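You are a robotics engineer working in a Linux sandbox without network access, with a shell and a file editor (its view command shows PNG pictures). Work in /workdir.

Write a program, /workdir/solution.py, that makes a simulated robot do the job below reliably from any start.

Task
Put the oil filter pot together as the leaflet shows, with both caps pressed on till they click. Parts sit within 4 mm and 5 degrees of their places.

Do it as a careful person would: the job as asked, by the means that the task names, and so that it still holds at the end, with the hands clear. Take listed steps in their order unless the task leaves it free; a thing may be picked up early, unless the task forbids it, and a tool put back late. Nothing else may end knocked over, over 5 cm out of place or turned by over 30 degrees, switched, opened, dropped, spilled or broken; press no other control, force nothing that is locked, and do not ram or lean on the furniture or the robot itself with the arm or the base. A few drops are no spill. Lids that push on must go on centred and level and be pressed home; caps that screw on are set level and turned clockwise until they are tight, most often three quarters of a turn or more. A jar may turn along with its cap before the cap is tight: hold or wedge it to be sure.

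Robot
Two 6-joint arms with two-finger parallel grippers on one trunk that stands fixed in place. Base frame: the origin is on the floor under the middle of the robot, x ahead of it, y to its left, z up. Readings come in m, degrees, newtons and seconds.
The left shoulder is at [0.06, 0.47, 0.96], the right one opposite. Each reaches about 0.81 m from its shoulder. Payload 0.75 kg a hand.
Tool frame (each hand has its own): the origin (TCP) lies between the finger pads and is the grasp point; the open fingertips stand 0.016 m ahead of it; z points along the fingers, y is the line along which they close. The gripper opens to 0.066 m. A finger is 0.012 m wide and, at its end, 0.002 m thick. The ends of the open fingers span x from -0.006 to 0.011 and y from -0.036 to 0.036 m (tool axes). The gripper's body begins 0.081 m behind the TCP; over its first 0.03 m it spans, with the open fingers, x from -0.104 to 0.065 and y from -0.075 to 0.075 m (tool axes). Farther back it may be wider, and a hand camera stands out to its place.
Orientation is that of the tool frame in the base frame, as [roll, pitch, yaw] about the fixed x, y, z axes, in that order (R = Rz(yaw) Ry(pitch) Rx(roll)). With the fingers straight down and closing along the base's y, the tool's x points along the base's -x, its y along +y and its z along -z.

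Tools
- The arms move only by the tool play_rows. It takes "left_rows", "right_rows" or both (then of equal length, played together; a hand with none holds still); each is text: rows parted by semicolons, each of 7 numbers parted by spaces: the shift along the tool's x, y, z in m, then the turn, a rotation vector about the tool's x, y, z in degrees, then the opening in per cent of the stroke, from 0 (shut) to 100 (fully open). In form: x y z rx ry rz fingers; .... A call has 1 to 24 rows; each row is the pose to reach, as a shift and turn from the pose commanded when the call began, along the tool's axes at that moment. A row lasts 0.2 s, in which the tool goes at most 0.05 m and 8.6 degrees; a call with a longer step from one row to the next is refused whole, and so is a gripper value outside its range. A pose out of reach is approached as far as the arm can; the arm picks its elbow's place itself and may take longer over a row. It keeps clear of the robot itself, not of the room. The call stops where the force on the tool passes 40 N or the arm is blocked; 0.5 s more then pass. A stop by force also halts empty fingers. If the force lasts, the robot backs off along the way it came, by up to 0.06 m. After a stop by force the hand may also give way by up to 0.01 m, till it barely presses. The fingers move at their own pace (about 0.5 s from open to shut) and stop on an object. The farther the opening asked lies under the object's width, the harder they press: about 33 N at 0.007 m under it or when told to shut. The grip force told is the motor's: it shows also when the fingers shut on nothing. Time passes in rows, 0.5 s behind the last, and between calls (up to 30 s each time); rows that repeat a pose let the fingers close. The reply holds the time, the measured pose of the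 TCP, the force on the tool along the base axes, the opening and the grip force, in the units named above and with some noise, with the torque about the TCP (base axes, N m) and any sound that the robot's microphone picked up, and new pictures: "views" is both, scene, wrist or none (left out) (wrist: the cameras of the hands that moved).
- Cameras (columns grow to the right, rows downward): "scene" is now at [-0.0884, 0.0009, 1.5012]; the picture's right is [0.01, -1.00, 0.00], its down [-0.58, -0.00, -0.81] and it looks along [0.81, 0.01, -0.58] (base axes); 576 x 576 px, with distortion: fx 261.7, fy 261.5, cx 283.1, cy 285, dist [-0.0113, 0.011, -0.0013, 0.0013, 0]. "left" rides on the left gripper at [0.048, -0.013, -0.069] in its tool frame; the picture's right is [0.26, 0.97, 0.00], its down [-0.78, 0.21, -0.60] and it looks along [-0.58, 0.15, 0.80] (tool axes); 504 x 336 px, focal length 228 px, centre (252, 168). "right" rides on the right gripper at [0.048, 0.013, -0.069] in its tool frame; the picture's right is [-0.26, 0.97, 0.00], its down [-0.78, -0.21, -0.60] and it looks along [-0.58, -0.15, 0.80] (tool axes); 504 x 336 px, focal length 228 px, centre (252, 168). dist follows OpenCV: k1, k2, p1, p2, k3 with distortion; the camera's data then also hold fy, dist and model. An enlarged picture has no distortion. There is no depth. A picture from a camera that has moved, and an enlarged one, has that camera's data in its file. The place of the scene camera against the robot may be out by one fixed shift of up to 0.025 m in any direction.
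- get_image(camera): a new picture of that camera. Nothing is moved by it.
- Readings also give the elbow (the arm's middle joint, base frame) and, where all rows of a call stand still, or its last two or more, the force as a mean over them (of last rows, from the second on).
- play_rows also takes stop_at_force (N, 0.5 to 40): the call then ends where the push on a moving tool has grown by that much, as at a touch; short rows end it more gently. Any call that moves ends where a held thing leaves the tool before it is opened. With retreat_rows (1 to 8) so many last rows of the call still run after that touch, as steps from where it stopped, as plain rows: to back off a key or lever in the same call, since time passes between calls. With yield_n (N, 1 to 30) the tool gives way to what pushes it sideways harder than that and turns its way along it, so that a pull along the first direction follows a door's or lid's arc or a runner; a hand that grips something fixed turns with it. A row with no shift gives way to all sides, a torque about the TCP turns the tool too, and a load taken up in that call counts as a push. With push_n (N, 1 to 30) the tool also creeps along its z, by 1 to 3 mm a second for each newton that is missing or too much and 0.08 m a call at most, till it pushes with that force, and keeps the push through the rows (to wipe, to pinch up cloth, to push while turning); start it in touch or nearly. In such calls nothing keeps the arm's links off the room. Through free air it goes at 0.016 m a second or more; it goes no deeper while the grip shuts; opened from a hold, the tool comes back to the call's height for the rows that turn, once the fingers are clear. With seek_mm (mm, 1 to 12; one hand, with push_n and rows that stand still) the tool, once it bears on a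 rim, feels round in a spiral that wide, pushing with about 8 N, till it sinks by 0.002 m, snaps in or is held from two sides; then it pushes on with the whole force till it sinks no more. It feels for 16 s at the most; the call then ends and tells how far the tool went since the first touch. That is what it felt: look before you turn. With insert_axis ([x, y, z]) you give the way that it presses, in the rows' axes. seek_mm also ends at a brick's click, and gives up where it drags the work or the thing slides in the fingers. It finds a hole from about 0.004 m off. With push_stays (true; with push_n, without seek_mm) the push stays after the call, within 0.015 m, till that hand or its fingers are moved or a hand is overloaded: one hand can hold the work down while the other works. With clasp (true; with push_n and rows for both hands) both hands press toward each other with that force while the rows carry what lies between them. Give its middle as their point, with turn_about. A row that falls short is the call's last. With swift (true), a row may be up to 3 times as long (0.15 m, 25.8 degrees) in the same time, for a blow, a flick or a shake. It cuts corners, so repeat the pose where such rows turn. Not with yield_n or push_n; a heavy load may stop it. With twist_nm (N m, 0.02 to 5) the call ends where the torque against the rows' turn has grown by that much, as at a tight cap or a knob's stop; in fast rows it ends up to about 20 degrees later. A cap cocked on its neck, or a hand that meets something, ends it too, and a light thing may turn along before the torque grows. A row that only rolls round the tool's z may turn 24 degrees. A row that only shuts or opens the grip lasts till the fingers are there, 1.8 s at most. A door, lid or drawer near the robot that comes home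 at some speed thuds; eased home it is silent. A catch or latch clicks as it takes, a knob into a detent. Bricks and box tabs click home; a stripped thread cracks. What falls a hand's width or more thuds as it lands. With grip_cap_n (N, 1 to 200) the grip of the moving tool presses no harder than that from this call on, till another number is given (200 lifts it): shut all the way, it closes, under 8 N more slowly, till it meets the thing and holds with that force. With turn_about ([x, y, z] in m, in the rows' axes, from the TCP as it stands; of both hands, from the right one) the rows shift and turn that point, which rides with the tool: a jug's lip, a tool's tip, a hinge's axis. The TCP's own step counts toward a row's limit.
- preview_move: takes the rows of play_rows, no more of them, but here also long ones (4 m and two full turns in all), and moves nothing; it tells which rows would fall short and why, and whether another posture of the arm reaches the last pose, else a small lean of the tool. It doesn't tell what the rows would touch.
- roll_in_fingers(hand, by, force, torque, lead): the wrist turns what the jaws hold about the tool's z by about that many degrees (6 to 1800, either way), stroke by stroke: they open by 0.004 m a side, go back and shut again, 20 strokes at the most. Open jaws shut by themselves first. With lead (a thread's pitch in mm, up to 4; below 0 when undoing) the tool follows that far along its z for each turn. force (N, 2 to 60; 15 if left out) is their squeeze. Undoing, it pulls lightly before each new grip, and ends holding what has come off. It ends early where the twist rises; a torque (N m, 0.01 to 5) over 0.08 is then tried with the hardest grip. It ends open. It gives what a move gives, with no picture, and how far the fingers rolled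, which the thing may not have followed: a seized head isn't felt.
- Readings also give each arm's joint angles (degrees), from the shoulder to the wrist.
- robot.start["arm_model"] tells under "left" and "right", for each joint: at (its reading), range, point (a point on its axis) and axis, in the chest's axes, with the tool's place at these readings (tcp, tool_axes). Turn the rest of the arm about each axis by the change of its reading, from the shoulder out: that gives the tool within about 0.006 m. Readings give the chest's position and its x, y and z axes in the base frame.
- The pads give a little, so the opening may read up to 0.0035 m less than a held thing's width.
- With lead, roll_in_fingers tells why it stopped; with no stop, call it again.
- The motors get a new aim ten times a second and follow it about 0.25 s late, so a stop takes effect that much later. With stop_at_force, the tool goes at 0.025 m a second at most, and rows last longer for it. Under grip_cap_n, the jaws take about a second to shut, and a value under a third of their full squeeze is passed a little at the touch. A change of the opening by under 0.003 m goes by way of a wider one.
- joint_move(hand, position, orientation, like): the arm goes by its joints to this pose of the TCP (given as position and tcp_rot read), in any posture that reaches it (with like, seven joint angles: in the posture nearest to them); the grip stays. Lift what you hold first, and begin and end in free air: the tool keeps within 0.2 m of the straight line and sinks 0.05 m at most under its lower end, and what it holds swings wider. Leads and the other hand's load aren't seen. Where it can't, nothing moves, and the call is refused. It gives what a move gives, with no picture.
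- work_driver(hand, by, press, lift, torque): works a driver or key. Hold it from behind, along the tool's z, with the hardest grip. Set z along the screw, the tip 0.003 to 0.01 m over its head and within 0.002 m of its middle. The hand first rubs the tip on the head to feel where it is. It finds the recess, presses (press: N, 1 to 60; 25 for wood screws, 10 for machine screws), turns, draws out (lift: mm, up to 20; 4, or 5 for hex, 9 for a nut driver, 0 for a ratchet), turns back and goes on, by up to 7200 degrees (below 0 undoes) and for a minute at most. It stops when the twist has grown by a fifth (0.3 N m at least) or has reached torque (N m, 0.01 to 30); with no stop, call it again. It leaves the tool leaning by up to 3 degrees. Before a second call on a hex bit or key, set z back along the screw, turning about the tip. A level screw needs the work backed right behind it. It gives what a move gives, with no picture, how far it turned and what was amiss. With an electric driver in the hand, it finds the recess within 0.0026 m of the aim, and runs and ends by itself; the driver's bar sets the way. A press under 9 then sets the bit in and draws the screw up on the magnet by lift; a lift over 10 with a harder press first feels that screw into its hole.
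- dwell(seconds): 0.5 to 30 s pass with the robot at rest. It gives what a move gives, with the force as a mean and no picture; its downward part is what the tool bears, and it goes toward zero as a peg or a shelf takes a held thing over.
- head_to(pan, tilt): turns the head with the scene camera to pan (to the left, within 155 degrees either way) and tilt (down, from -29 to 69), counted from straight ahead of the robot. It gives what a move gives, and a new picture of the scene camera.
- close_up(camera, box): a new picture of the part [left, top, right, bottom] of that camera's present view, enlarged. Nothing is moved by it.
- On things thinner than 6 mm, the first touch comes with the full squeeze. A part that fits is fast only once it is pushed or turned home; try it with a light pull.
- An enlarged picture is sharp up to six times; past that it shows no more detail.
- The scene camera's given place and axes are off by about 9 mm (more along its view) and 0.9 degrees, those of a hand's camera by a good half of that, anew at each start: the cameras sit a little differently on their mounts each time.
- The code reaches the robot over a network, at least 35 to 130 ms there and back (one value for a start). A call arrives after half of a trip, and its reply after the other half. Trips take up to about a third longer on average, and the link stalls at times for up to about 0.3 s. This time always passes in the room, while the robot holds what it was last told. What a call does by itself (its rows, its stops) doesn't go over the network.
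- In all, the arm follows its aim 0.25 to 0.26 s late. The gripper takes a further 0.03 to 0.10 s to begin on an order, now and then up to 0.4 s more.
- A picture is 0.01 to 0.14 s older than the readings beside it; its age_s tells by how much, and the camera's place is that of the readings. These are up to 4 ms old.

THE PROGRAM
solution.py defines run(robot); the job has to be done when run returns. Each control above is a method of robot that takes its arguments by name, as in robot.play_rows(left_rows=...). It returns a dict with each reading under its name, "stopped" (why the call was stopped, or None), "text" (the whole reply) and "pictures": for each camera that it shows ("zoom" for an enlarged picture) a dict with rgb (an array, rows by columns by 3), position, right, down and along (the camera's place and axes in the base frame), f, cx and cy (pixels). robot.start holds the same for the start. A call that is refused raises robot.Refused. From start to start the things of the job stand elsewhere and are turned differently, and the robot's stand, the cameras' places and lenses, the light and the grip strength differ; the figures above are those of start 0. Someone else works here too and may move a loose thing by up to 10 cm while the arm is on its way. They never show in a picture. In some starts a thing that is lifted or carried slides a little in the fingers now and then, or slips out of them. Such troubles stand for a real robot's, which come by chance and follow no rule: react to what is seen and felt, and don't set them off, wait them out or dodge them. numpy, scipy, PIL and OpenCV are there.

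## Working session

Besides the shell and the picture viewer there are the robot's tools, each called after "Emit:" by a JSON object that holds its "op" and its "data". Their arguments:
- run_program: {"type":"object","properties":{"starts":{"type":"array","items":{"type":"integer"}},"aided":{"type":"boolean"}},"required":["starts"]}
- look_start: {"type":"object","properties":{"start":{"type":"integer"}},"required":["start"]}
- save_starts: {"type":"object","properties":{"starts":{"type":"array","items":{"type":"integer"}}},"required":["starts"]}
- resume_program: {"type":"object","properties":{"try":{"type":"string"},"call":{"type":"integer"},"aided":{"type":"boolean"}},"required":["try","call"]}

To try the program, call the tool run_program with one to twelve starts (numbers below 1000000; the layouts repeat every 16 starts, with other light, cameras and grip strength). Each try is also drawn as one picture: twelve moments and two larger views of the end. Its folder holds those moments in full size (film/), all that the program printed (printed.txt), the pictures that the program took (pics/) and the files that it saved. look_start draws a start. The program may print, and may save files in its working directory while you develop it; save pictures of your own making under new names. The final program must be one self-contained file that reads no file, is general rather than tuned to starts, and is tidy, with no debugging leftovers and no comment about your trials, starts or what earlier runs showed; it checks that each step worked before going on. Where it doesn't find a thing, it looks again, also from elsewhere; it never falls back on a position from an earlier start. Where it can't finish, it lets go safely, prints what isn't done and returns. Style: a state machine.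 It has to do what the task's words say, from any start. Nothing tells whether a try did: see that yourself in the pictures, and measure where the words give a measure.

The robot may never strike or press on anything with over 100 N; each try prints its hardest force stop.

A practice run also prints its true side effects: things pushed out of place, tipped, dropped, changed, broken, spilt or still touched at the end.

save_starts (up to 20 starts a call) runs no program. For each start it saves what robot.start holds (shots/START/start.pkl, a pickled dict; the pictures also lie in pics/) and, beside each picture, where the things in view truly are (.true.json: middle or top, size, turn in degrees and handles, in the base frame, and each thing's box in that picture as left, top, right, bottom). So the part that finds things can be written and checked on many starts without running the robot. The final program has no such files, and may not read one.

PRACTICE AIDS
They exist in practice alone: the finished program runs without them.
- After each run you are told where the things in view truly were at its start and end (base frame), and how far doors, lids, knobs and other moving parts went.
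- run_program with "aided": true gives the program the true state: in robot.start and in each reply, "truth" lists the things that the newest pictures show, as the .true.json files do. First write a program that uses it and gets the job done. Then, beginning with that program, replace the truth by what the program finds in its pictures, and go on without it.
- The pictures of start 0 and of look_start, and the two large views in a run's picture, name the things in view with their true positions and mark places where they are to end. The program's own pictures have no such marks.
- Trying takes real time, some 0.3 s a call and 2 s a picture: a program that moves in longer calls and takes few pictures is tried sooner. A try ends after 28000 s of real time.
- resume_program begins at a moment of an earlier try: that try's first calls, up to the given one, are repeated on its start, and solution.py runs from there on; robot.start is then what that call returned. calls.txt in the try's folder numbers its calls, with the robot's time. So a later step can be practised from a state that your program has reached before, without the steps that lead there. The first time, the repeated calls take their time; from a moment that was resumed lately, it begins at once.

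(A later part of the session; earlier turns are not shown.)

Emit:
{"op": "run_program", "data": {"starts": [65,66,68,69,70,71,72,73,74,75,76,77], "aided": true}}

```text
start 65: the program ran to its end; ended at 448 s after 251 calls; force stops 0; side effects: none; picture: runs/043_start65/film.png
truly, at the start (base frame, m): oil filter pot middle [0.46, 0.018, 0.988], turned -90.0 degrees; filter bowl middle [0.39, 0.444, 0.962], turned 106.0 degrees; support disc middle [0.36, 0.183, 0.93], turned -38.0 degrees; felt filter ring middle [0.53, 0.341, 0.931], turned -104.0 degrees; charcoal cartridge middle [0.539, 0.431, 0.935], turned -116.0 degrees; mesh strainer middle [0.42, -0.205, 0.941], turned -101.0 degrees; oil pot lid middle [0.44, -0.405, 0.951], turned -92.0 degrees; clamp cap middle [0.533, 0.211, 0.933], turned -34.0 degrees; spout cap middle [0.568, 0.133, 0.923], turned -140.0 degrees; oil pot leaflet middle [0.454, -0.705, 1.047], turned -90.0 degrees; oil pot board middle [0.445, 0.02, 0.92], turned -90.0 degrees; sheet of paper towel middle [0.655, -0.56, 0.914], its own corners [[0.58, -0.42, 0.914], [0.58, -0.7, 0.914], [0.73, -0.7, 0.914], [0.73, -0.42, 0.915]], 100% lying open
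truly, at the end (base frame, m): oil filter pot middle [0.406, 0.043, 0.988], turned -113.0 degrees; filter bowl middle [0.407, 0.045, 1.018], turned 55.0 degrees; support disc middle [0.407, 0.045, 0.99], turned -61.0 degrees; felt filter ring middle [0.407, 0.045, 1.0], turned -107.0 degrees; charcoal cartridge middle [0.408, 0.045, 1.014], turned -159.0 degrees; mesh strainer middle [0.406, 0.045, 1.055], turned -43.0 degrees; oil pot lid middle [0.406, 0.045, 1.075], turned 67.0 degrees; clamp cap middle [0.407, 0.045, 1.031], turned -36.0 degrees; spout cap middle [0.448, 0.141, 1.038], turned 119.0 degrees
truly, parts that move: utensil drawer slides from 0 (shut) to 380 (open) mm: 0 at the start, 0 to 0 on the way, 0 at the end; middle drawer slides from 0 (shut) to 380 (open) mm: 0 at the start, 0 to 0 on the way, 0 at the end; narrow drawer slides from 0 (shut) to 380 (open) mm: 0 at the start, 0 to 0 on the way, 0 at the end
Done: all parts are in place, and both caps have clicked.

start 66: the program ran to its end; ended at 485 s after 270 calls; force stops 0; side effects: none; picture: runs/043_start66/film.png
truly, at the start (base frame, m): oil filter pot middle [0.408, 0.077, 0.988], turned -90.0 degrees; filter bowl middle [0.345, 0.488, 0.962], turned 150.0 degrees; support disc middle [0.506, 0.425, 0.927], turned -116.0 degrees; felt filter ring middle [0.44, 0.319, 0.931], turned 169.0 degrees; charcoal cartridge middle [0.345, 0.345, 0.935], turned -90.0 degrees; mesh strainer middle [0.392, -0.138, 0.941], turned -90.0 degrees; oil pot lid middle [0.39, -0.31, 0.951], turned -90.0 degrees; clamp cap middle [0.506, 0.118, 0.928], turned -77.0 degrees; spout cap middle [0.482, 0.254, 0.935], turned 104.0 degrees; oil pot leaflet middle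 [0.412, -0.664, 1.047], turned -93.0 degrees; oil pot board middle [0.393, 0.08, 0.92], turned -90.0 degrees; sheet of paper towel middle [0.605, -0.51, 0.914], its own corners [[0.53, -0.37, 0.914], [0.53, -0.65, 0.914], [0.68, -0.65, 0.914], [0.68, -0.37, 0.915]], 100% lying open; tongs middle [0.6, 0.195, 0.929], turned -86.0 degrees; deep fryer heat dial middle [0.698, -0.615, 1.004], turned to 270.0 degrees (shut 270.0, open 0.0)
truly, at the end (base frame, m): oil filter pot middle [0.408, 0.077, 0.988], turned -91.0 degrees; filter bowl middle [0.409, 0.078, 1.018], turned 82.0 degrees; mesh strainer middle [0.41, 0.079, 1.055], turned -171.0 degrees; oil pot lid middle [0.41, 0.079, 1.075], turned -32.0 degrees; clamp cap middle [0.409, 0.078, 1.031], turned -124.0 degrees; spout cap middle [0.41, 0.183, 1.038], turned 82.0 degrees
truly, parts that move: deep fryer heat dial turns from 270 (shut) to 0 (open) degrees: 270 at the start, 270 to 270 on the way, 270 at the end; utensil drawer slides from 0 (shut) to 380 (open) mm: 0 at the start, 0 to 0 on the way, 0 at the end; middle drawer slides from 0 (shut) to 380 (open) mm: 0 at the start, 0 to 0 on the way, 0 at the end
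Done: all parts are in place, and both caps have clicked.

start 68: the simulator could not run this start; take another

start 69: the simulator could not run this start; take another

start 70: the program ran to its end; ended at 551 s after 290 calls; force stops 0; side effects: none; picture: runs/043_start70/film.png
truly, at the start (base frame, m): oil filter pot middle [0.467, 0.122, 0.988], turned -89.0 degrees; filter bowl middle [0.4, 0.531, 0.962], turned -94.0 degrees; support disc middle [0.355, 0.051, 0.93], turned 168.0 degrees; felt filter ring middle [0.535, 0.396, 0.931], turned 124.0 degrees; charcoal cartridge middle [0.527, 0.531, 0.935], turned -21.0 degrees; mesh strainer middle [0.457, -0.094, 0.941], turned -89.0 degrees; oil pot lid middle [0.461, -0.266, 0.951], turned -89.0 degrees; clamp cap middle [0.563, 0.322, 0.927], turned 120.0 degrees; spout cap middle [0.376, 0.379, 0.935], turned 42.0 degrees; oil pot leaflet middle [0.46, -0.616, 1.047], turned -94.0 degrees; oil pot board middle [0.452, 0.124, 0.92], turned -89.0 degrees; sheet of paper towel middle [0.655, -0.46, 0.914], its own corners [[0.58, -0.32, 0.914], [0.58, -0.6, 0.914], [0.73, -0.6, 0.914], [0.73, -0.32, 0.915]], 100% lying open
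truly, at the end (base frame, m): oil filter pot middle [0.467, 0.122, 0.988], turned -89.0 degrees; filter bowl middle [0.468, 0.122, 1.018], turned -134.0 degrees; charcoal cartridge middle [0.468, 0.122, 1.014], turned 111.0 degrees; mesh strainer middle [0.467, 0.123, 1.055], turned -146.0 degrees; oil pot lid middle [0.467, 0.123, 1.075], turned -107.0 degrees; clamp cap middle [0.468, 0.122, 1.031], turned 82.0 degrees; spout cap middle [0.464, 0.228, 1.038], turned -145.0 degrees; oil pot leaflet middle [0.46, -0.616, 1.047], turned -94.0 degrees
truly, parts that move: utensil drawer slides from 0 (shut) to 380 (open) mm: 0 at the start, 0 to 0 on the way, 0 at the end; middle drawer slides from 0 (shut) to 380 (open) mm: 0 at the start, 0 to 0 on the way, 0 at the end
Done: all parts are in place, and both caps have clicked.

start 71: the program ran to its end; ended at 596 s after 300 calls; force stops 0; side effects: none; picture: runs/043_start71/film.png
truly, at the start (base frame, m): oil filter pot middle [0.483, 0.007, 0.988], turned 44.0 degrees; filter bowl middle [0.562, 0.39, 0.962], turned 1.0 degrees; support disc middle [0.428, 0.384, 0.93], turned -16.0 degrees; felt filter ring middle [0.546, 0.272, 0.931], turned -173.0 degrees; charcoal cartridge middle [0.426, 0.277, 0.935], turned 20.0 degrees; mesh strainer middle [0.508, -0.219, 0.941], turned -90.0 degrees; oil pot lid middle [0.492, -0.403, 0.951], turned -14.0 degrees; clamp cap middle [0.442, 0.189, 0.933], turned -170.0 degrees; spout cap middle [0.507, 0.17, 0.935], turned -163.0 degrees; oil pot leaflet middle [0.51, -0.742, 1.047], turned -89.0 degrees; oil pot board middle [0.509, -0.001, 0.92], turned -90.0 degrees
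truly, at the end (base frame, m): oil filter pot middle [0.468, 0.053, 0.988], turned 18.0 degrees; filter bowl middle [0.465, 0.052, 1.018], turned -42.0 degrees; support disc middle [0.465, 0.052, 0.99], turned -56.0 degrees; felt filter ring middle [0.465, 0.052, 1.0], turned 154.0 degrees; charcoal cartridge middle [0.465, 0.052, 1.014], turned 37.0 degrees; mesh strainer middle [0.466, 0.053, 1.055], turned -61.0 degrees; oil pot lid middle [0.468, 0.053, 1.075], turned 123.0 degrees; clamp cap middle [0.465, 0.052, 1.031], turned -132.0 degrees; spout cap middle [0.367, 0.02, 1.038], turned -134.0 degrees
truly, parts that move: utensil drawer slides from 0 (shut) to 380 (open) mm: 0 at the start, 0 to 0 on the way, 0 at the end; middle drawer slides from 0 (shut) to 380 (open) mm: 0 at the start, 0 to 0 on the way, 0 at the end
Done: all parts are in place, and both caps have clicked.

start 72: the program ran to its end; ended at 485 s after 266 calls; force stops 0; side effects: none; picture: runs/043_start72/film.png
truly, at the start (base frame, m): oil filter pot middle [0.47, -0.034, 0.988], turned -89.0 degrees; filter bowl middle [0.507, 0.406, 0.962], turned -167.0 degrees; support disc middle [0.438, 0.143, 0.93], turned -108.0 degrees; felt filter ring middle [0.485, 0.234, 0.931], turned 147.0 degrees; charcoal cartridge middle [0.375, 0.326, 0.935], turned 0.0 degrees; mesh strainer middle [0.458, -0.25, 0.941], turned -89.0 degrees; oil pot lid middle [0.46, -0.422, 0.951], turned -89.0 degrees; clamp cap middle [0.56, 0.247, 0.929], turned -165.0 degrees; spout cap middle [0.521, 0.129, 0.935], turned -146.0 degrees; oil pot board middle [0.455, -0.032, 0.92], turned -89.0 degrees
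truly, at the end (base frame, m): oil filter pot middle [0.42, 0.009, 0.988], turned -68.0 degrees; filter bowl middle [0.42, 0.01, 1.018], turned 144.0 degrees; felt filter ring middle [0.42, 0.011, 1.0], turned 28.0 degrees; charcoal cartridge middle [0.42, 0.011, 1.014], turned -14.0 degrees; mesh strainer middle [0.42, 0.012, 1.055], turned -37.0 degrees; oil pot lid middle [0.42, 0.012, 1.075], turned -37.0 degrees; clamp cap middle [0.42, 0.01, 1.031], turned 135.0 degrees; spout cap middle [0.38, 0.107, 1.038], turned 176.0 degrees
truly, parts that move: utensil drawer slides from 0 (shut) to 380 (open) mm: 0 at the start, 0 to 0 on the way, 0 at the end; middle drawer slides from 0 (shut) to 380 (open) mm: 0 at the start, 0 to 0 on the way, 0 at the end; narrow drawer slides from 0 (shut) to 380 (open) mm: 0 at the start, 0 to 0 on the way, 0 at the end
Done: all parts are in place, and both caps have clicked.

start 73: the program ran to its end; ended at 545 s after 271 calls; force stops 0; side effects: none; picture: runs/043_start73/film.png
truly, at the start (base frame, m): oil filter pot middle [0.41, 0.118, 0.988], turned -90.0 degrees; filter bowl middle [0.43, 0.575, 0.962], turned 39.0 degrees; support disc middle [0.311, 0.319, 0.93], turned -17.0 degrees; felt filter ring middle [0.522, 0.121, 0.919], turned -171.0 degrees; charcoal cartridge middle [0.302, 0.087, 0.935], turned 6.0 degrees; mesh strainer middle [0.395, -0.098, 0.941], turned -90.0 degrees; oil pot lid middle [0.369, -0.293, 0.951], turned 172.0 degrees; clamp cap middle [0.398, 0.41, 0.933], turned -128.0 degrees; spout cap middle [0.509, 0.381, 0.923], turned -118.0 degrees; oil pot leaflet middle [0.403, -0.603, 1.047], turned -95.0 degrees; oil pot board middle [0.395, 0.12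, 0.92], turned -90.0 degrees; sheet of paper towel middle [0.605, -0.46, 0.914], its own corners [[0.53, -0.32, 0.914], [0.53, -0.6, 0.914], [0.68, -0.6, 0.914], [0.68, -0.32, 0.915]], 100% lying open; tongs middle [0.6, 0.245, 0.929], turned -86.0 degrees; deep fryer heat dial middle [0.698, -0.565, 1.004], turned to 270.0 degrees (shut 270.0, open 0.0); corner drawer middle [0.477, -0.609, 0.772], slid to 0.0 (shut 0.0, open 0.38)
truly, at the end (base frame, m): oil filter pot middle [0.395, 0.246, 0.988], turned -91.0 degrees; filter bowl middle [0.393, 0.248, 1.018], turned 129.0 degrees; charcoal cartridge middle [0.393, 0.248, 1.014], turned 156.0 degrees; mesh strainer middle [0.394, 0.247, 1.055], turned -161.0 degrees; oil pot lid middle [0.395, 0.247, 1.075], turned -178.0 degrees; clamp cap middle [0.393, 0.248, 1.031], turned 102.0 degrees; spout cap middle [0.397, 0.352, 1.038], turned -39.0 degrees; oil pot leaflet middle [0.403, -0.603, 1.047], turned -95.0 degrees
truly, parts that move: deep fryer heat dial turns from 270 (shut) to 0 (open) degrees: 270 at the start, 270 to 270 on the way, 270 at the end; corner drawer slides from 0 (shut) to 380 (open) mm: 0 at the start, 0 to 0 on the way, 0 at the end; utensil drawer slides from 0 (shut) to 380 (open) mm: 0 at the start, 0 to 0 on the way, 0 at the end; middle drawer slides from 0 (shut) to 380 (open) mm: 0 at the start, 0 to 0 on the way, 0 at the end
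Done: all parts are in place, and both caps have clicked.

start 74: the program ran to its end; ended at 458 s after 249 calls; force stops 0; side effects: none; picture: runs/043_start74/film.png
truly, at the start (base frame, m): oil filter pot middle [0.505, 0.091, 0.988], turned -90.0 degrees; filter bowl middle [0.517, 0.523, 0.962], turned 57.0 degrees; support disc middle [0.553, 0.272, 0.93], turned -47.0 degrees; felt filter ring middle [0.493, 0.355, 0.931], turned 178.0 degrees; charcoal cartridge middle [0.399, 0.269, 0.935], turned 173.0 degrees; mesh strainer middle [0.515, -0.113, 0.941], turned -174.0 degrees; oil pot lid middle [0.441, -0.304, 0.951], turned -66.0 degrees; clamp cap middle [0.383, 0.092, 0.93], turned -172.0 degrees; spout cap middle [0.612, 0.122, 0.923], turned 0.0 degrees; oil pot leaflet middle [0.508, -0.636, 1.047], turned -93.0 degrees; oil pot board middle [0.49, 0.093, 0.92], turned -90.0 degrees
truly, at the end (base frame, m): oil filter pot middle [0.454, 0.042, 0.988], turned -39.0 degrees; filter bowl middle [0.451, 0.042, 1.018], turned 7.0 degrees; support disc middle [0.451, 0.042, 0.99], turned -43.0 degrees; felt filter ring middle [0.452, 0.042, 1.0], turned 35.0 degrees; charcoal cartridge middle [0.452, 0.042, 1.014], turned 87.0 degrees; mesh strainer middle [0.451, 0.043, 1.055], turned -132.0 degrees; oil pot lid middle [0.451, 0.043, 1.075], turned -14.0 degrees; clamp cap middle [0.451, 0.042, 1.031], turned -66.0 degrees; spout cap middle [0.371, 0.109, 1.038], turned -37.0 degrees
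truly, parts that move: utensil drawer slides from 0 (shut) to 380 (open) mm: 0 at the start, 0 to 0 on the way, 0 at the end; middle drawer slides from 0 (shut) to 380 (open) mm: 0 at the start, 0 to 0 on the way, 0 at the end; narrow drawer slides from 0 (shut) to 380 (open) mm: 0 at the start, 0 to 0 on the way, 0 at the end
Done: all parts are in place, and both caps have clicked.

start 75: the simulator could not run this start; take another

start 76: the program ran to its end; ended at 618 s after 311 calls; force stops 0; side effects: none; picture: runs/043_start76/film.png
truly, at the start (base frame, m): oil filter pot middle [0.392, 0.09, 0.988], turned -167.0 degrees; filter bowl middle [0.419, 0.542, 0.962], turned 176.0 degrees; support disc middle [0.497, 0.223, 0.93], turned 81.0 degrees; felt filter ring middle [0.445, 0.385, 0.931], turned -90.0 degrees; charcoal cartridge middle [0.306, 0.394, 0.935], turned 37.0 degrees; mesh strainer middle [0.437, -0.1, 0.941], turned 97.0 degrees; oil pot lid middle [0.401, -0.261, 0.951], turned 87.0 degrees; clamp cap middle [0.523, 0.313, 0.921], turned -77.0 degrees; spout cap middle [0.51, 0.394, 0.923], turned -94.0 degrees; oil pot leaflet middle [0.411, -0.603, 1.047], turned -86.0 degrees; oil pot board middle [0.395, 0.12, 0.92], turned -90.0 degrees; sheet of paper towel middle [0.605, -0.46, 0.914], its own corners [[0.53, -0.32, 0.914], [0.53, -0.6, 0.914], [0.68, -0.6, 0.914], [0.68, -0.32, 0.915]], 100% lying open; tongs middle [0.6, 0.245, 0.929], turned -86.0 degrees; deep fryer heat dial middle [0.698, -0.565, 1.004], turned to 270.0 degrees (shut 270.0, open 0.0); corner drawer middle [0.477, -0.609, 0.772], slid to 0.0 (shut 0.0, open 0.38)
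truly, at the end (base frame, m): oil filter pot middle [0.392, 0.09, 0.988], turned -167.0 degrees; filter bowl middle [0.394, 0.09, 1.018], turned 110.0 degrees; support disc middle [0.394, 0.09, 0.99], turned 102.0 degrees; felt filter ring middle [0.393, 0.09, 1.0], turned -28.0 degrees; charcoal cartridge middle [0.394, 0.09, 1.014], turned 49.0 degrees; mesh strainer middle [0.393, 0.092, 1.055], turned 160.0 degrees; oil pot lid middle [0.393, 0.091, 1.075], turned 139.0 degrees; spout cap middle [0.495, 0.113, 1.038], turned 161.0 degrees; oil pot leaflet middle [0.411, -0.603, 1.047], turned -86.0 degrees
truly, parts that move: deep fryer heat dial turns from 270 (shut) to 0 (open) degrees: 270 at the start, 270 to 270 on the way, 270 at the end; corner drawer slides from 0 (shut) to 380 (open) mm: 0 at the start, 0 to 0 on the way, 0 at the end; utensil drawer slides from 0 (shut) to 380 (open) mm: 0 at the start, 0 to 0 on the way, 0 at the end; middle drawer slides from 0 (shut) to 380 (open) mm: 0 at the start, 0 to 0 on the way, 0 at the end
Done: all parts are in place, and both caps have clicked.

start 77: the program ran to its end; ended at 732 s after 338 calls; force stops 0; side effects: none; picture: runs/043_start77/film.png
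truly, at the start (base frame, m): oil filter pot middle [0.488, 0.132, 0.988], turned 124.0 degrees; filter bowl middle [0.499, 0.568, 0.962], turned 155.0 degrees; support disc middle [0.455, 0.316, 0.93], turned 179.0 degrees; felt filter ring middle [0.631, 0.376, 0.931], turned -11.0 degrees; charcoal cartridge middle [0.535, 0.379, 0.935], turned -119.0 degrees; mesh strainer middle [0.545, -0.098, 0.941], turned -90.0 degrees; oil pot lid middle [0.5, -0.286, 0.951], turned -77.0 degrees; clamp cap middle [0.665, 0.134, 0.921], turned 172.0 degrees; spout cap middle [0.587, 0.296, 0.935], turned 119.0 degrees; oil pot leaflet middle [0.554, -0.615, 1.047], turned -94.0 degrees; oil pot board middle [0.545, 0.12, 0.92], turned -90.0 degrees
truly, at the end (base frame, m): oil filter pot middle [0.494, 0.184, 0.988], turned -151.0 degrees; filter bowl middle [0.496, 0.184, 1.018], turned 123.0 degrees; mesh strainer middle [0.496, 0.184, 1.055], turned -30.0 degrees; oil pot lid middle [0.495, 0.185, 1.075], turned 127.0 degrees; spout cap middle [0.587, 0.235, 1.038], turned 89.0 degrees
truly, parts that move: utensil drawer slides from 0 (shut) to 380 (open) mm: 0 at the start, 0 to 0 on the way, 0 at the end; middle drawer slides from 0 (shut) to 380 (open) mm: 0 at the start, 0 to 0 on the way, 0 at the end
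Done: all parts are in place, and both caps have clicked.
```

```bash
cd /workdir; ls -ld --time-style=full-iso runs/043_* ; for r in runs/043_*; do echo == $r; ls -l --time-style=full-iso $r | head -20 | awk '{print $7,$9}' | tr '\n' ' '; echo; done; cat dev/gist.sh; free -m; ps aux --sort=-%cpu | head -5
```

```text
drwxr-xr-x 4 agent agent 4096 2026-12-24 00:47:42.792237574 +0000 runs/043_start65
drwxr-xr-x 4 agent agent 4096 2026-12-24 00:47:29.408237574 +0000 runs/043_start66
drwxr-xr-x 4 agent agent 4096 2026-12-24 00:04:24.292237574 +0000 runs/043_start68
drwxr-xr-x 4 agent agent 4096 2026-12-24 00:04:48.708237574 +0000 runs/043_start69
drwxr-xr-x 4 agent agent 4096 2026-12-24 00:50:52.548237574 +0000 runs/043_start70
drwxr-xr-x 4 agent agent 4096 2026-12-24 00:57:20.432237574 +0000 runs/043_start71
drwxr-xr-x 4 agent agent 4096 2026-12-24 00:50:28.868237574 +0000 runs/043_start72
drwxr-xr-x 4 agent agent 4096 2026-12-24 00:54:35.328237574 +0000 runs/043_start73
drwxr-xr-x 4 agent agent 4096 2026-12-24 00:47:28.784237574 +0000 runs/043_start74
drwxr-xr-x 4 agent agent 4096 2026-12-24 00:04:07.180237574 +0000 runs/043_start75
drwxr-xr-x 4 agent agent 4096 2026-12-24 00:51:39.388237574 +0000 runs/043_start76
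drwxr-xr-x 4 agent agent 4096 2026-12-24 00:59:13.740237574 +0000 runs/043_start77
== runs/043_start65
  00:00:00.000000000 calls.txt 00:47:42.652237574 film 00:00:00.000000000 film.png 00:47:01.564237574 log.pkl 00:47:01.571792026 notes.txt 00:46:51.396237574 pics 00:46:51.640237574 printed.txt 00:47:01.570912137 sketches.pkl 00:47:01.568237574 snaps.pkl 00:02:56.541337615 solution.py 
== runs/043_start66
  00:00:00.000000000 calls.txt 00:47:29.216237574 film 00:00:00.000000000 film.png 00:46:41.684237574 log.pkl 00:46:41.690120675 notes.txt 00:46:27.328237574 pics 00:46:27.612237574 printed.txt 00:46:41.688237574 sketches.pkl 00:46:41.686093449 snaps.pkl 00:02:27.451151785 solution.py 
== runs/043_start68
  00:14:03.708237574 pics 00:04:24.008237574 printed.txt 00:04:23.306412131 solution.py 
== runs/043_start69
  00:14:16.056237574 pics 00:04:48.376237574 printed.txt 00:04:47.647633014 solution.py 
== runs/043_start70
  00:00:00.000000000 calls.txt 00:50:52.408237574 film 00:00:00.000000000 film.png 00:50:14.024237574 log.pkl 00:50:14.035196120 notes.txt 00:50:01.376237574 pics 00:50:01.644237574 printed.txt 00:50:14.033841951 sketches.pkl 00:50:14.032237574 snaps.pkl 00:03:08.401466571 solution.py 
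== runs/043_start71
  00:00:00.000000000 calls.txt 00:57:20.316237574 film 00:00:00.000000000 film.png 00:56:39.712237574 log.pkl 00:56:39.722214526 notes.txt 00:56:22.940237574 pics 00:56:23.312237574 printed.txt 00:56:39.720237574 sketches.pkl 00:56:39.717241886 snaps.pkl 00:05:28.328237574 solution.py 
== runs/043_start72
  00:00:00.000000000 calls.txt 00:50:28.740237574 film 00:00:00.000000000 film.png 00:49:57.312237574 log.pkl 00:49:57.319164321 notes.txt 00:49:50.364237574 pics 00:49:50.636237574 printed.txt 00:49:57.317889313 sketches.pkl 00:49:57.316237574 snaps.pkl 00:03:33.132101105 solution.py 
== runs/043_start73
  00:00:00.000000000 calls.txt 00:54:35.200237574 film 00:00:00.000000000 film.png 00:53:34.596237574 log.pkl 00:53:34.608418952 notes.txt 00:53:20.004237574 pics 00:53:20.184237574 printed.txt 00:53:34.606474076 sketches.pkl 00:53:34.604237574 snaps.pkl 00:04:56.340675634 solution.py 
== runs/043_start74
  00:00:00.000000000 calls.txt 00:47:28.620237574 film 00:00:00.000000000 film.png 00:46:56.104237574 log.pkl 00:46:56.113871667 notes.txt 00:46:44.916237574 pics 00:46:45.152237574 printed.txt 00:46:56.112237574 sketches.pkl 00:46:56.108237574 snaps.pkl 00:02:23.729517692 solution.py 
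== runs/043_start75
  00:14:03.272237574 pics 00:04:06.988237574 printed.txt 00:04:06.323673332 solution.py 
== runs/043_start76
  00:00:00.000000000 calls.txt 00:51:39.256237574 film 00:00:00.000000000 film.png 00:50:55.600237574 log.pkl 00:50:55.611313842 notes.txt 00:50:39.292237574 pics 00:50:39.744237574 printed.txt 00:50:55.608237574 sketches.pkl 00:50:55.604237574 snaps.pkl 00:02:58.437503964 solution.py 
== runs/043_start77
  00:00:00.000000000 calls.txt 00:59:13.588237574 film 00:00:00.000000000 film.png 00:58:43.096237574 log.pkl 00:58:43.104009931 notes.txt 00:58:35.608237574 pics 00:58:35.792237574 printed.txt 00:58:43.102865426 sketches.pkl 00:58:43.100237574 snaps.pkl 00:03:38.767860682 solution.py 
#!/bin/bash
# gist.sh RUN...: plans, failed checks and other events
for r in "$@"; do for d in /workdir/runs/$r*; do echo "## $(basename $d)"; cut -c1-130 $d/notes.txt | grep "PLAN\|SITS\|closely.*False$\|search\|HEARD\|short\|DROP\|REACH\|down.*False$\|votes.* 0\.[0-4]" | grep -v "SITS [a-z ]* True\|HEARD snap" | sed 's/ lean /\//; s/\[.*//; s/PLAN //; s/ True / /; s/ False \([0-9]\)/ RELAY \1/; s/ left / L /; s/ right / R /' | tr '\n' ';'; echo; done; done
               total        used        free      shared  buff/cache   available
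Mem:            3984         272        3807          13          57        3711
Swap:              0           0           0
USER       PID %CPU %MEM    VSZ   RSS TTY      STAT START   TIME COMMAND
agent     5469 10.5  0.0   5984  3320 ?        S    01:03   0:00 bash /dev/fd/3
root     14214  0.5  0.0      0     0 ?        I<   00:30   0:10 [kworker/1:2H-kblockd]
root        51  0.3  0.0      0     0 ?        S    Dec23   4:40 [kswapd0]
```

```bash
cd /workdir; for s in 65 66 70 71 72 73 74 76 77; do echo "=== $s"; grep -E "PLAN|DROPPED|SITS.*False|GRIP|search|short|RECOVER|Trouble|ECC" runs/043_start$s/notes.txt | cut -c1-170 | grep -vE "GRIP.*sup (0\.[7-9]|1\.0)" ; done | head -230
```

```text
=== 65
25 PLAN pot left False 1.6 lean 25 [405.  48. 926.]
39 search pot left 0.72 0.81 [0.44 0.03 1.05]
44 PLAN bowl left True 2.7 lean 20 [403.  49. 982.]
67 SITS bowl True False
67 PLAN support disc left True 3.8 lean 15 [ 403.   48. 1022.]
86 SITS support disc True False
86 PLAN felt ring left True 3.5 lean 15 [ 404.   49. 1022.]
107 SITS felt ring True False
107 PLAN cartridge left True 3.9 lean 15 [ 404.   48. 1020.]
128 SITS cartridge True False
128 PLAN clamp cap left True 1.1 lean 15 [ 403.   49. 1023.]
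154 PLAN strainer right True 4.4 lean 35 [ 404.   47. 1040.]
179 ECC strainer [ 0.5  1.9 -1.1] 114.8 [(0.8, 0.76, 0.83), (0.8, 0.64, 1.0)] [-0.12  0.9   0.42]
182 ECC strainer [-0.3  1.6 -1.2] 117.7 [(0.78, 0.74, 0.83), (0.82, 0.68, 1.0)] [-0.12  0.9   0.41]
185 ECC strainer [ 0.5  0.6 -0.6] 115.2 [(0.79, 0.75, 0.82), (0.81, 0.65, 1.0)] [-0.12  0.9   0.42]
190 SITS strainer True False
190 PLAN lid right True 4.6 lean 40 [ 406.   45. 1050.]
199 GRIP lid sup 0.65 0.57 seen 0.59 [-0.5 -0.4  0.3  0.9 -0.3]
213 ECC lid [ 0.8 -0.7 -0.7] 123.8 [(0.8, 0.77, 0.92), (0.83, 0.67, 1.0)] [-0.12  0.79  0.61]
218 SITS lid True False
218 PLAN spout cap left True 1.8 lean 20 [ 446.  145. 1028.]
229 GRIP spout cap sup 0.63 0.57 seen 0.71 [ 0.7 -0.1 -0.4 -2.1  0.7]
=== 66
25 PLAN bowl left True 1.5 lean 20 [416.  79. 982.]
47 SITS bowl True False
47 PLAN support disc left True 3.7 lean 15 [ 411.   75. 1022.]
67 SITS support disc True False
67 PLAN felt ring left True 3.5 lean 15 [ 410.   74. 1022.]
86 SITS felt ring True False
86 PLAN cartridge left True 3.8 lean 15 [ 410.   74. 1020.]
106 SITS cartridge True False
106 PLAN clamp cap left True 4.2 lean 30 [ 411.   74. 1023.]
115 GRIP clamp cap sup 0.68 0.55 seen 0.68 [ 0.4  0.6 -0.   1.4 -3.4]
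130 PLAN strainer left True 4.6 lean 45 [ 411.   75. 1040.]
155 ECC strainer [-0.7  0.9 -2.3] 115.5 [(0.67, 0.6, 0.83), (0.78, 0.62, 1.0)] [-0.55 -0.72  0.42]
160 SITS strainer True False
160 PLAN lid right True 5.9 lean 45 [ 410.   75. 1049.]
190 ECC lid [-1.4  0.4 -1.5] 124.2 [(0.75, 0.72, 0.95), (0.74, 0.59, 1.0)] [0.12 0.91 0.4 ]
195 SITS lid True False
195 PLAN spout cap left True 0.9 lean 0 [ 413.  183. 1028.]
=== 70
25 PLAN bowl left True 1.5 lean 20 [472. 129. 982.]
33 GRIP bowl sup 0.61 0.47 seen 0.29 [ 1.1  0.2 -0.2 -0.   0.2]
48 SITS bowl True False
48 PLAN support disc left True 4.6 lean 15 [ 471.  127. 1022.]
58 GRIP support disc sup 0.58 0.36 seen 0.89 [ 0.1  0.6 -0.2  1.4 -1.4]
73 SITS support disc True False
73 PLAN felt ring left True 3.4 lean 15 [ 474.  126. 1022.]
92 SITS felt ring True False
92 PLAN cartridge left True 3.4 lean 15 [ 472.  126. 1020.]
114 SITS cartridge True False
114 PLAN clamp cap left True 1.5 lean 15 [ 472.  126. 1023.]
136 PLAN strainer left True 4.4 lean 40 [ 473.  126. 1040.]
160 ECC strainer [-0.   0.1 -2.6] 114.0 [(0.63, 0.57, 0.81), (0.71, 0.51, 1.0)] [-0.56 -0.71  0.43]
165 SITS strainer True False
165 PLAN lid right False 3.8 lean 15 [422. -43. 926.]
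172 GRIP lid sup 0.64 0.58 seen 0.53 [ 2.   0.2  0.8 -0.1  1.9]
178 PLAN lid left True 3.0 lean 25 [ 473.  127. 1049.]
203 ECC lid [ 0.6  0.1 -2.7] 125.4 [(0.73, 0.68, 0.93), (0.75, 0.57, 1.0)] [-0.55 -0.73  0.4 ]
208 SITS lid True False
208 PLAN spout cap left True 0.6 lean 0 [ 470.  232. 1028.]
=== 71
45 PLAN pot left False 3.2 lean 30 [473.  60. 926.]
60 search pot left 0.71 0.76 [0.52 0.03 1.05]
65 PLAN bowl left True 6.2 lean 30 [474.  59. 981.]
73 GRIP bowl sup 0.69 0.62 seen 0.31 [ 0.6 -0.3  0.2  0.  -0.2]
92 SITS bowl True False
92 PLAN support disc left True 5.0 lean 25 [ 471.   55. 1024.]
102 == RECOVER 2232s cpu 226
102 DROPPED support disc [473. 321. 984.] stopped in row 8 (left hand): the held thing left the tool; the commanded pose is now the measured one ['']
104 search support disc left 0.67 0.85 [0.46 0.31 0.94]
107 PLAN support disc left True 5.0 lean 25 [ 471.   55. 1024.]
132 SITS support disc True False
132 PLAN felt ring left True 4.8 lean 25 [ 471.   57. 1024.]
153 SITS felt ring True False
153 PLAN cartridge left True 4.9 lean 25 [ 471.   58. 1022.]
172 SITS cartridge True False
172 PLAN clamp cap left True 2.2 lean 25 [ 471.   58. 1022.]
199 PLAN strainer right True 5.2 lean 50 [ 471.   58. 1039.]
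203 search strainer right 0.81 0.78 [ 0.52 -0.19  0.96]
205 PLAN strainer right True 5.2 lean 50 [ 471.   58. 1039.]
213 GRIP strainer sup 0.64 0.60 seen 0.55 [ 0.  -0.3 -0.1  0.1  0.3]
227 ECC strainer [ 0.8  0.9 -0.9] 116.7 [(0.72, 0.7, 0.81), (0.87, 0.79, 1.0)] [-0.11  0.9   0.42]
232 SITS strainer True False
232 PLAN lid right True 6.7 lean 50 [ 469.   56. 1049.]
243 GRIP lid sup 0.60 0.51 seen 0.42 [-1.  -0.9  0.5  0.6  0. ]
263 ECC lid [ 1.1 -0.2 -0.7] 124.1 [(0.71, 0.65, 0.92), (0.83, 0.7, 0.98)] [-0.13  0.78  0.61]
268 SITS lid True False
268 PLAN spout cap left True 2.2 lean 20 [ 368.   23. 1027.]
=== 72
25 PLAN pot right False 1.9 lean 25 [418.  13. 926.]
37 search pot right 0.69 0.88 [ 0.47 -0.    1.05]
42 PLAN bowl left True 6.2 lean 30 [422.   9. 981.]
66 SITS bowl True False
66 PLAN support disc left True 5.1 lean 25 [ 412.    3. 1024.]
88 SITS support disc True False
88 PLAN felt ring left True 4.9 lean 25 [ 414.    3. 1024.]
111 SITS felt ring True False
111 PLAN cartridge left True 5.3 lean 25 [ 414.    3. 1022.]
115 search cartridge left 0.7 0.87 [0.43 0.31 0.95]
118 PLAN cartridge left True 5.3 lean 25 [ 414.    3. 1022.]
144 SITS cartridge True False
144 PLAN clamp cap left True 4.7 lean 35 [ 414.    3. 1023.]
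168 PLAN strainer right True 2.7 lean 30 [ 415.    5. 1040.]
190 ECC strainer [-0.5  2.5 -1.6] 115.3 [(0.8, 0.71, 0.87), (0.83, 0.68, 1.0)] [0.14 0.96 0.25]
193 ECC strainer [-1.1  1.1 -1.4] 115.7 [(0.79, 0.64, 0.87), (0.83, 0.68, 1.0)] [0.14 0.96 0.25]
196 ECC strainer [-1.2  0.5 -1.4] 114.0 [(0.8, 0.72, 0.87), (0.84, 0.7, 1.0)] [0.14 0.96 0.25]
201 SITS strainer True False
201 PLAN lid right True 3.7 lean 35 [ 421.    7. 1049.]
232 ECC lid [-1.1 -1.  -2.4] 123.7 [(0.79, 0.75, 0.93), (0.77, 0.72, 1.0)] [-0.35  0.83  0.45]
237 SITS lid True False
237 PLAN spout cap left True 1.8 lean 10 [ 381.  107. 1028.]
=== 73
25 PLAN pot left False 0.1 lean 0 [394. 244. 926.]
38 search pot left 0.68 0.94 [0.41 0.22 1.05]
43 PLAN bowl left True 0.3 lean 0 [398. 246. 982.]
51 GRIP bowl sup 0.54 0.33 seen 0.26 [-1.2 -0.5  0.1  0.2 -0.2]
67 SITS bowl True False
67 PLAN support disc left True 6.4 lean 20 [ 392.  242. 1026.]
88 SITS support disc True False
88 PLAN felt ring left True 3.6 lean 10 [ 393.  245. 1016.]
108 SITS felt ring True False
108 PLAN cartridge left True 3.0 lean 5 [ 392.  244. 1011.]
111 PLAN cartridge left True 3.0 lean 5 [ 392.  244. 1011.]
118 GRIP cartridge sup 0.68 0.60 seen 0.84 [ 0.4  0.7 -0.2  0.   0.4]
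130 SITS cartridge True False
130 PLAN clamp cap left True 1.4 lean 10 [ 393.  244. 1023.]
156 PLAN strainer left True 3.4 lean 30 [ 392.  245. 1040.]
175 ECC strainer [ 0.2 -1.9 -1.8] 116.0 [(0.71, 0.66, 0.87), (0.67, 0.49, 1.0)] [-0.53 -0.67  0.52]
177 ECC strainer [ 0.3 -0.9 -2.4] 114.5 [(0.74, 0.67, 0.87), (0.73, 0.57, 0.99)] [-0.53 -0.67  0.52]
182 SITS strainer True False
182 PLAN lid right False 2.2 lean 10 [356.  -1. 926.]
195 PLAN lid left True 0.9 lean 10 [ 394.  246. 1050.]
227 ECC lid [-0.6  0.5 -1.6] 124.1 [(0.81, 0.77, 0.93), (0.69, 0.46, 1.0)] [-0.33 -0.79  0.51]
232 SITS lid True False
232 PLAN spout cap left True 0.7 lean 0 [ 392.  350. 1028.]
=== 74
25 PLAN clamp cap left False 3.5 lean 10 [475. 250. 926.]
40 PLAN pot left False 1.9 lean 30 [455.  40. 926.]
53 search pot left 0.76 0.92 [0.49 0.08 1.05]
58 PLAN bowl left True 6.0 lean 30 [457.  42. 981.]
82 SITS bowl True False
82 PLAN support disc left True 5.1 lean 25 [ 457.   40. 1024.]
103 SITS support disc True False
103 PLAN felt ring left True 4.8 lean 25 [ 457.   40. 1024.]
125 SITS felt ring True False
125 PLAN cartridge left True 4.9 lean 25 [ 455.   39. 1022.]
146 SITS cartridge True False
146 PLAN clamp cap left True 2.2 lean 25 [ 455.   38. 1023.]
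167 PLAN strainer right True 5.2 lean 40 [ 455.   39. 1040.]
187 ECC strainer [ 0.5  1.4 -1.6] 116.2 [(0.75, 0.68, 0.8), (0.87, 0.77, 1.0)] [-0.12  0.9   0.42]
192 SITS strainer True False
192 PLAN lid right True 5.7 lean 45 [ 455.   41. 1049.]
200 GRIP lid sup 0.66 0.61 seen 0.48 [ 0.9 -0.3 -0.4 -0.1  0.1]
215 ECC lid [ 0.9  0.4 -0.7] 124.5 [(0.76, 0.73, 0.92), (0.87, 0.76, 1.0)] [-0.11  0.79  0.6 ]
220 SITS lid True False
220 PLAN spout cap left True 3.3 lean 30 [ 371.  106. 1028.]
227 GRIP spout cap sup 0.65 0.45 seen 0.55 [ 0.3  0.6  0.4 -0.2 -0.6]
=== 76
25 PLAN bowl left True 0.6 lean 15 [402.  94. 982.]
48 SITS bowl True False
48 PLAN support disc left True 4.5 lean 20 [ 400.   88. 1022.]
67 SITS support disc True False
67 PLAN felt ring left True 3.5 lean 10 [ 402.   86. 1016.]
86 SITS felt ring True False
86 PLAN cartridge left True 3.3 lean 5 [ 401.   88. 1016.]
123 PLAN cartridge left True 2.1 lean 12 [ 401.   88. 1022.]
126 PLAN cartridge left False 7.6 lean 22 [416. 244. 926.]
131 PLAN cartridge left True 3.3 lean 5 [ 401.   88. 1016.]
156 SITS cartridge True False
156 PLAN clamp cap left True 1.2 lean 5 [ 403.   89. 1023.]
185 PLAN strainer right True 4.6 lean 45 [ 402.   90. 1040.]
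208 ECC strainer [-0.4  0.  -0.7] 115.4 [(0.84, 0.81, 0.78), (0.93, 0.89, 1.0)] [-0.34  0.84  0.42]
213 SITS strainer True False
213 PLAN lid right True 5.4 lean 50 [ 395.   95. 1049.]
221 GRIP lid sup 0.66 0.42 seen 0.46 [ 3.5 -1.4 -1.  -0.2  0.2]
256 ECC lid [ 1.   0.7 -1. ] 124.8 [(0.72, 0.67, 0.96), (0.95, 0.92, 1.0)] [-0.13  0.9   0.4 ]
261 SITS lid True False
261 PLAN spout cap left True 4.7 lean 30 [ 497.  116. 1028.]
=== 77
25 search clamp cap left 0.61 0.81 [0.64 0.16 0.94]
29 PLAN strainer right False 5.1 lean 20 [ 582. -163.  926.]
42 PLAN pot left False 5.4 lean 40 [505. -22. 926.]
52 search pot left 0.72 0.91 [0.54 0.   1.05]
57 PLAN clamp cap left False 5.9 lean 40 [568. 457. 926.]
73 PLAN pot left False 5.4 lean 40 [507. 183. 926.]
85 search pot left 0.77 0.82 [0.56 0.15 1.05]
90 PLAN bowl left True 2.1 lean 15 [499. 180. 981.]
114 SITS bowl True False
114 PLAN support disc left True 3.7 lean 15 [ 493.  177. 1021.]
134 SITS support disc True False
134 PLAN felt ring left True 3.4 lean 15 [ 494.  180. 1021.]
155 SITS felt ring True False
155 PLAN cartridge left True 3.5 lean 15 [ 495.  180. 1019.]
174 SITS cartridge True False
174 PLAN clamp cap left True 0.8 lean 10 [ 494.  180. 1022.]
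197 PLAN strainer right False 5.2 lean 25 [503. -42. 926.]
211 PLAN strainer left True 3.5 lean 35 [ 494.  180. 1039.]
232 ECC strainer [ 0.6 -2.1 -1.9] 112.9 [(0.73, 0.71, 0.85), (0.73, 0.58, 1.0)] [-0.12 -0.95  0.29]
235 ECC strainer [-0.5 -1.7 -2.4] 117.9 [(0.71, 0.66, 0.85), (0.75, 0.62, 1.0)] [-0.12 -0.95  0.28]
237 ECC strainer [-0.1 -1.1 -2.5] 115.0 [(0.73, 0.71, 0.85), (0.75, 0.62, 1.0)] [-0.12 -0.95  0.29]
242 SITS strainer True False
242 PLAN lid right False 5.8 lean 25 [503. -42. 926.]
250 GRIP lid sup 0.63 0.50 seen 0.41 [ 0.4  0.8 -1.1  0.6  0.2]
257 PLAN lid left True 3.7 lean 40 [ 494.  182. 1049.]
266 GRIP lid sup 0.67 0.64 seen 0.59 [ 0.3 -0.5 -0.4  0.1 -0.1]
267 == RECOVER 2997s cpu 273
267 DROPPED lid [501. -41. 948.] None ['', '', '']
269 search lid left 0.67 0.83 [ 0.49 -0.05  0.98]
272 PLAN lid left True 3.7 lean 40 [ 494.  182. 1049.]
281 GRIP lid sup 0.66 0.57 seen 0.65 [0.1 0.1 0.1 0.1 0.1]
300 ECC lid [-1.7  2.4 -2.1] 125.9 [(0.68, 0.49, 0.91), (0.74, 0.59, 1.0)] [-0.1  -0.96  0.26]
303 ECC lid [-1.   1.3 -2.4] 124.1 [(0.67, 0.44, 0.91), (0.78, 0.66, 1.0)] [-0.1  -0.96  0.26]
305 ECC lid [-0.   0.3 -2.4] 124.0 [(0.7, 0.55, 0.9), (0.79, 0.65, 1.0)] [-0.1  -0.96  0.26]
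310 SITS lid True False
310 PLAN spout cap left True 5.6 lean 40 [ 589.  229. 1027.]
318 GRIP spout cap sup 0.56 0.38 seen 0.75 [-3.5  3.2  1.3  0.9  1.5]
```

```bash
cd /workdir; for s in 68 69 75; do echo "== $s"; cat runs/043_start$s/printed.txt; ls runs/043_start$s/pics | wc -l; ls -lt --time-style=full-iso runs/043_start$s/pics | head -4; done; dmesg 2>/dev/null | tail -20; cat dev/devrun.py; grep -h "cpu" runs/043_start*/notes.txt | grep WITHDRAW
```

```text
== 68
82
total 9880
-rw-r--r-- 1 agent agent    198 1970-01-01 00:00:00.000000000 +0000 000_left.json
-rw-r--r-- 1 agent agent 258065 1970-01-01 00:00:00.000000000 +0000 000_left.png
-rw-r--r-- 1 agent agent    199 1970-01-01 00:00:00.000000000 +0000 000_right.json
== 69
74
total 8784
-rw-r--r-- 1 agent agent    196 1970-01-01 00:00:00.000000000 +0000 000_left.json
-rw-r--r-- 1 agent agent 240778 1970-01-01 00:00:00.000000000 +0000 000_left.png
-rw-r--r-- 1 agent agent    201 1970-01-01 00:00:00.000000000 +0000 000_right.json
== 75
84
total 9040
-rw-r--r-- 1 agent agent    195 1970-01-01 00:00:00.000000000 +0000 000_left.json
-rw-r--r-- 1 agent agent 245909 1970-01-01 00:00:00.000000000 +0000 000_left.png
-rw-r--r-- 1 agent agent    199 1970-01-01 00:00:00.000000000 +0000 000_right.json


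# ---- development wrapper (not part of the final program)
import pickle as _pickle, base64 as _b64, time as _time, traceback as _tb
np.set_printoptions(suppress=True, linewidth=200, legacy='1.25')
def tilt_of(pose): return angle_between(pose[:3, 2], UP)
class Recorder:
    def __init__(s, robot):
        s._r = robot; s.start = robot.start; s.Refused = robot.Refused; s.log = []; s.truth = {}; s.tag = None; s.notes = []; s.snaps = []; s.sketches = []
        s._note('start', {}, robot.start)
    def _note(s, name, kw, r):
        r = dict(r); r['pictures'] = {c: {**{k: v for k, v in p.items() if k != 'rgb'}, 'png': cv2.imencode('.png', p['rgb'])[1]} for c, p in (r.get('pictures') or {}).items()}
        s.log.append(dict(name=name, kw=kw, r=r, tag=s.tag))
        if r.get('heard'): note('HEARD', r['heard'])
        for k in r:
            if 'reach' in k: note('REACH', k, r[k])
    def __getattr__(s, name):
        def call(**kw):
            r = getattr(s._r, name)(**kw); s._note(name, kw, r); return r
        return call
    def save(s):
        _pickle.dump(s.log, open('log.pkl', 'wb')); _pickle.dump(s.snaps, open('snaps.pkl', 'wb')); _pickle.dump(s.sketches, open('sketches.pkl', 'wb'))
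        open('notes.txt', 'w').write('\n'.join(s.notes) + '\n')
_rec = None
_first = 0
def note(*a):
    if _rec: _rec.notes.append('%d ' % (len(_rec.log) - 1 + _first) + ' '.join(map(str, a)))
def sketch(view, name, fit, others):
    p = visible_outline(view, BODIES[name], others)(fit.pose)[0]
    _rec.sketches.append((len(_rec.log) - 1, name, view.project(apply(fit.pose, p)), fit.pose, view.pose))
def _freeze(x):
    if isinstance(x, Hand): return ('hand', x.side)
    if isinstance(x, Plan): return ('plan', {k: _freeze(v) for k, v in vars(x).items()})
    if isinstance(x, list): return [_freeze(v) for v in x]
    if isinstance(x, Fit): return ('fit', vars(x))
    if isinstance(x, tuple): return ('tuple', [_freeze(v) for v in x])
    if isinstance(x, Counter): return ('counter', {str(k): v for k, v in x.items()})
    if isinstance(x, Exception): return str(x)
    return x
def _thaw(x, job):
    if isinstance(x, list): return [_thaw(v, job) for v in x]
    if isinstance(x, tuple) and x and isinstance(x[0], str):
        if x[0] == 'fit': return Fit(**x[1])
        if x[0] == 'tuple': return tuple(_thaw(v, job) for v in x[1])
        if x[0] == 'hand': return next(h for h in job.hands if h.side == x[1])
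        if x[0] == 'plan': return Plan(**{k: _thaw(v, job) for k, v in x[1].items()})
        if x[0] == 'counter': return Counter({State[k[6:]] if k.startswith('State.') else k: v for k, v in x[1].items() if isinstance(k, str)})
    return x
def _snap(job):
    return _pickle.dumps(dict(job={k: _freeze(v) for k, v in vars(job).items() if k not in ('hands', 'scene', 'link')},
        scene={k: v for k, v in vars(job.scene).items() if k not in ('hands', 'surveyed')}, link=dict(sounds=job.link.sounds, holds=job.link.holds),
        hands=[{k: v for k, v in vars(h).items() if k != 'link'} for h in job.hands]))
def _restore(robot, blob):
    d = _pickle.loads(blob); start = robot.start
    robot.start = {**start, 'pictures': {s: dict(position=[0, 0, 0], right=[1, 0, 0], down=[0, 1, 0], along=[0, 0, 1]) for s in ('left', 'right')}}
    job = Job(robot)
    for h, v in zip(job.hands, d['hands']): vars(h).update(v)
    vars(job.scene).update(d['scene']); vars(job.link).update(d['link']); vars(job).update({k: _thaw(v, job) for k, v in d['job'].items()})
    return job
def run(robot):
    global _rec, _first
    _rec = Recorder(robot); t0 = _time.time()
    try:
        if 'RESUME' in globals():
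            _first, state, blob, readings = _pickle.loads(_b64.b64decode(RESUME)); state = State[state]
            if 'left_position' not in _rec.start: _rec.start = {**readings, **_rec.start}
            job = _restore(_rec, blob)
        else: job, state = Job(_rec), State.CALIBRATE
        while state is not State.DONE:
            _rec.tag = state.name; _rec.snaps.append((len(_rec.log) - 1 + _first, state.name, _snap(job), {k: v for k, v in job.link.readings.items() if k != 'pictures'}))
            note('==', state.name, '%.0fs cpu %.0f' % (_time.time() - t0, _time.process_time()))
            if 'STOP' in globals() and STOP(job, state): break
            state = job.step(state)
        note('END', job.trouble)
    except Exception:
        note(_tb.format_exc()); raise
    finally: _rec.save()
249 == WITHDRAW 2633s cpu 216
267 == WITHDRAW 2639s cpu 209
287 == WITHDRAW 2811s cpu 213
298 == WITHDRAW 3050s cpu 266
264 == WITHDRAW 2776s cpu 227
268 == WITHDRAW 2898s cpu 239
247 == WITHDRAW 2660s cpu 218
309 == WITHDRAW 2860s cpu 205
336 == WITHDRAW 3295s cpu 294
```

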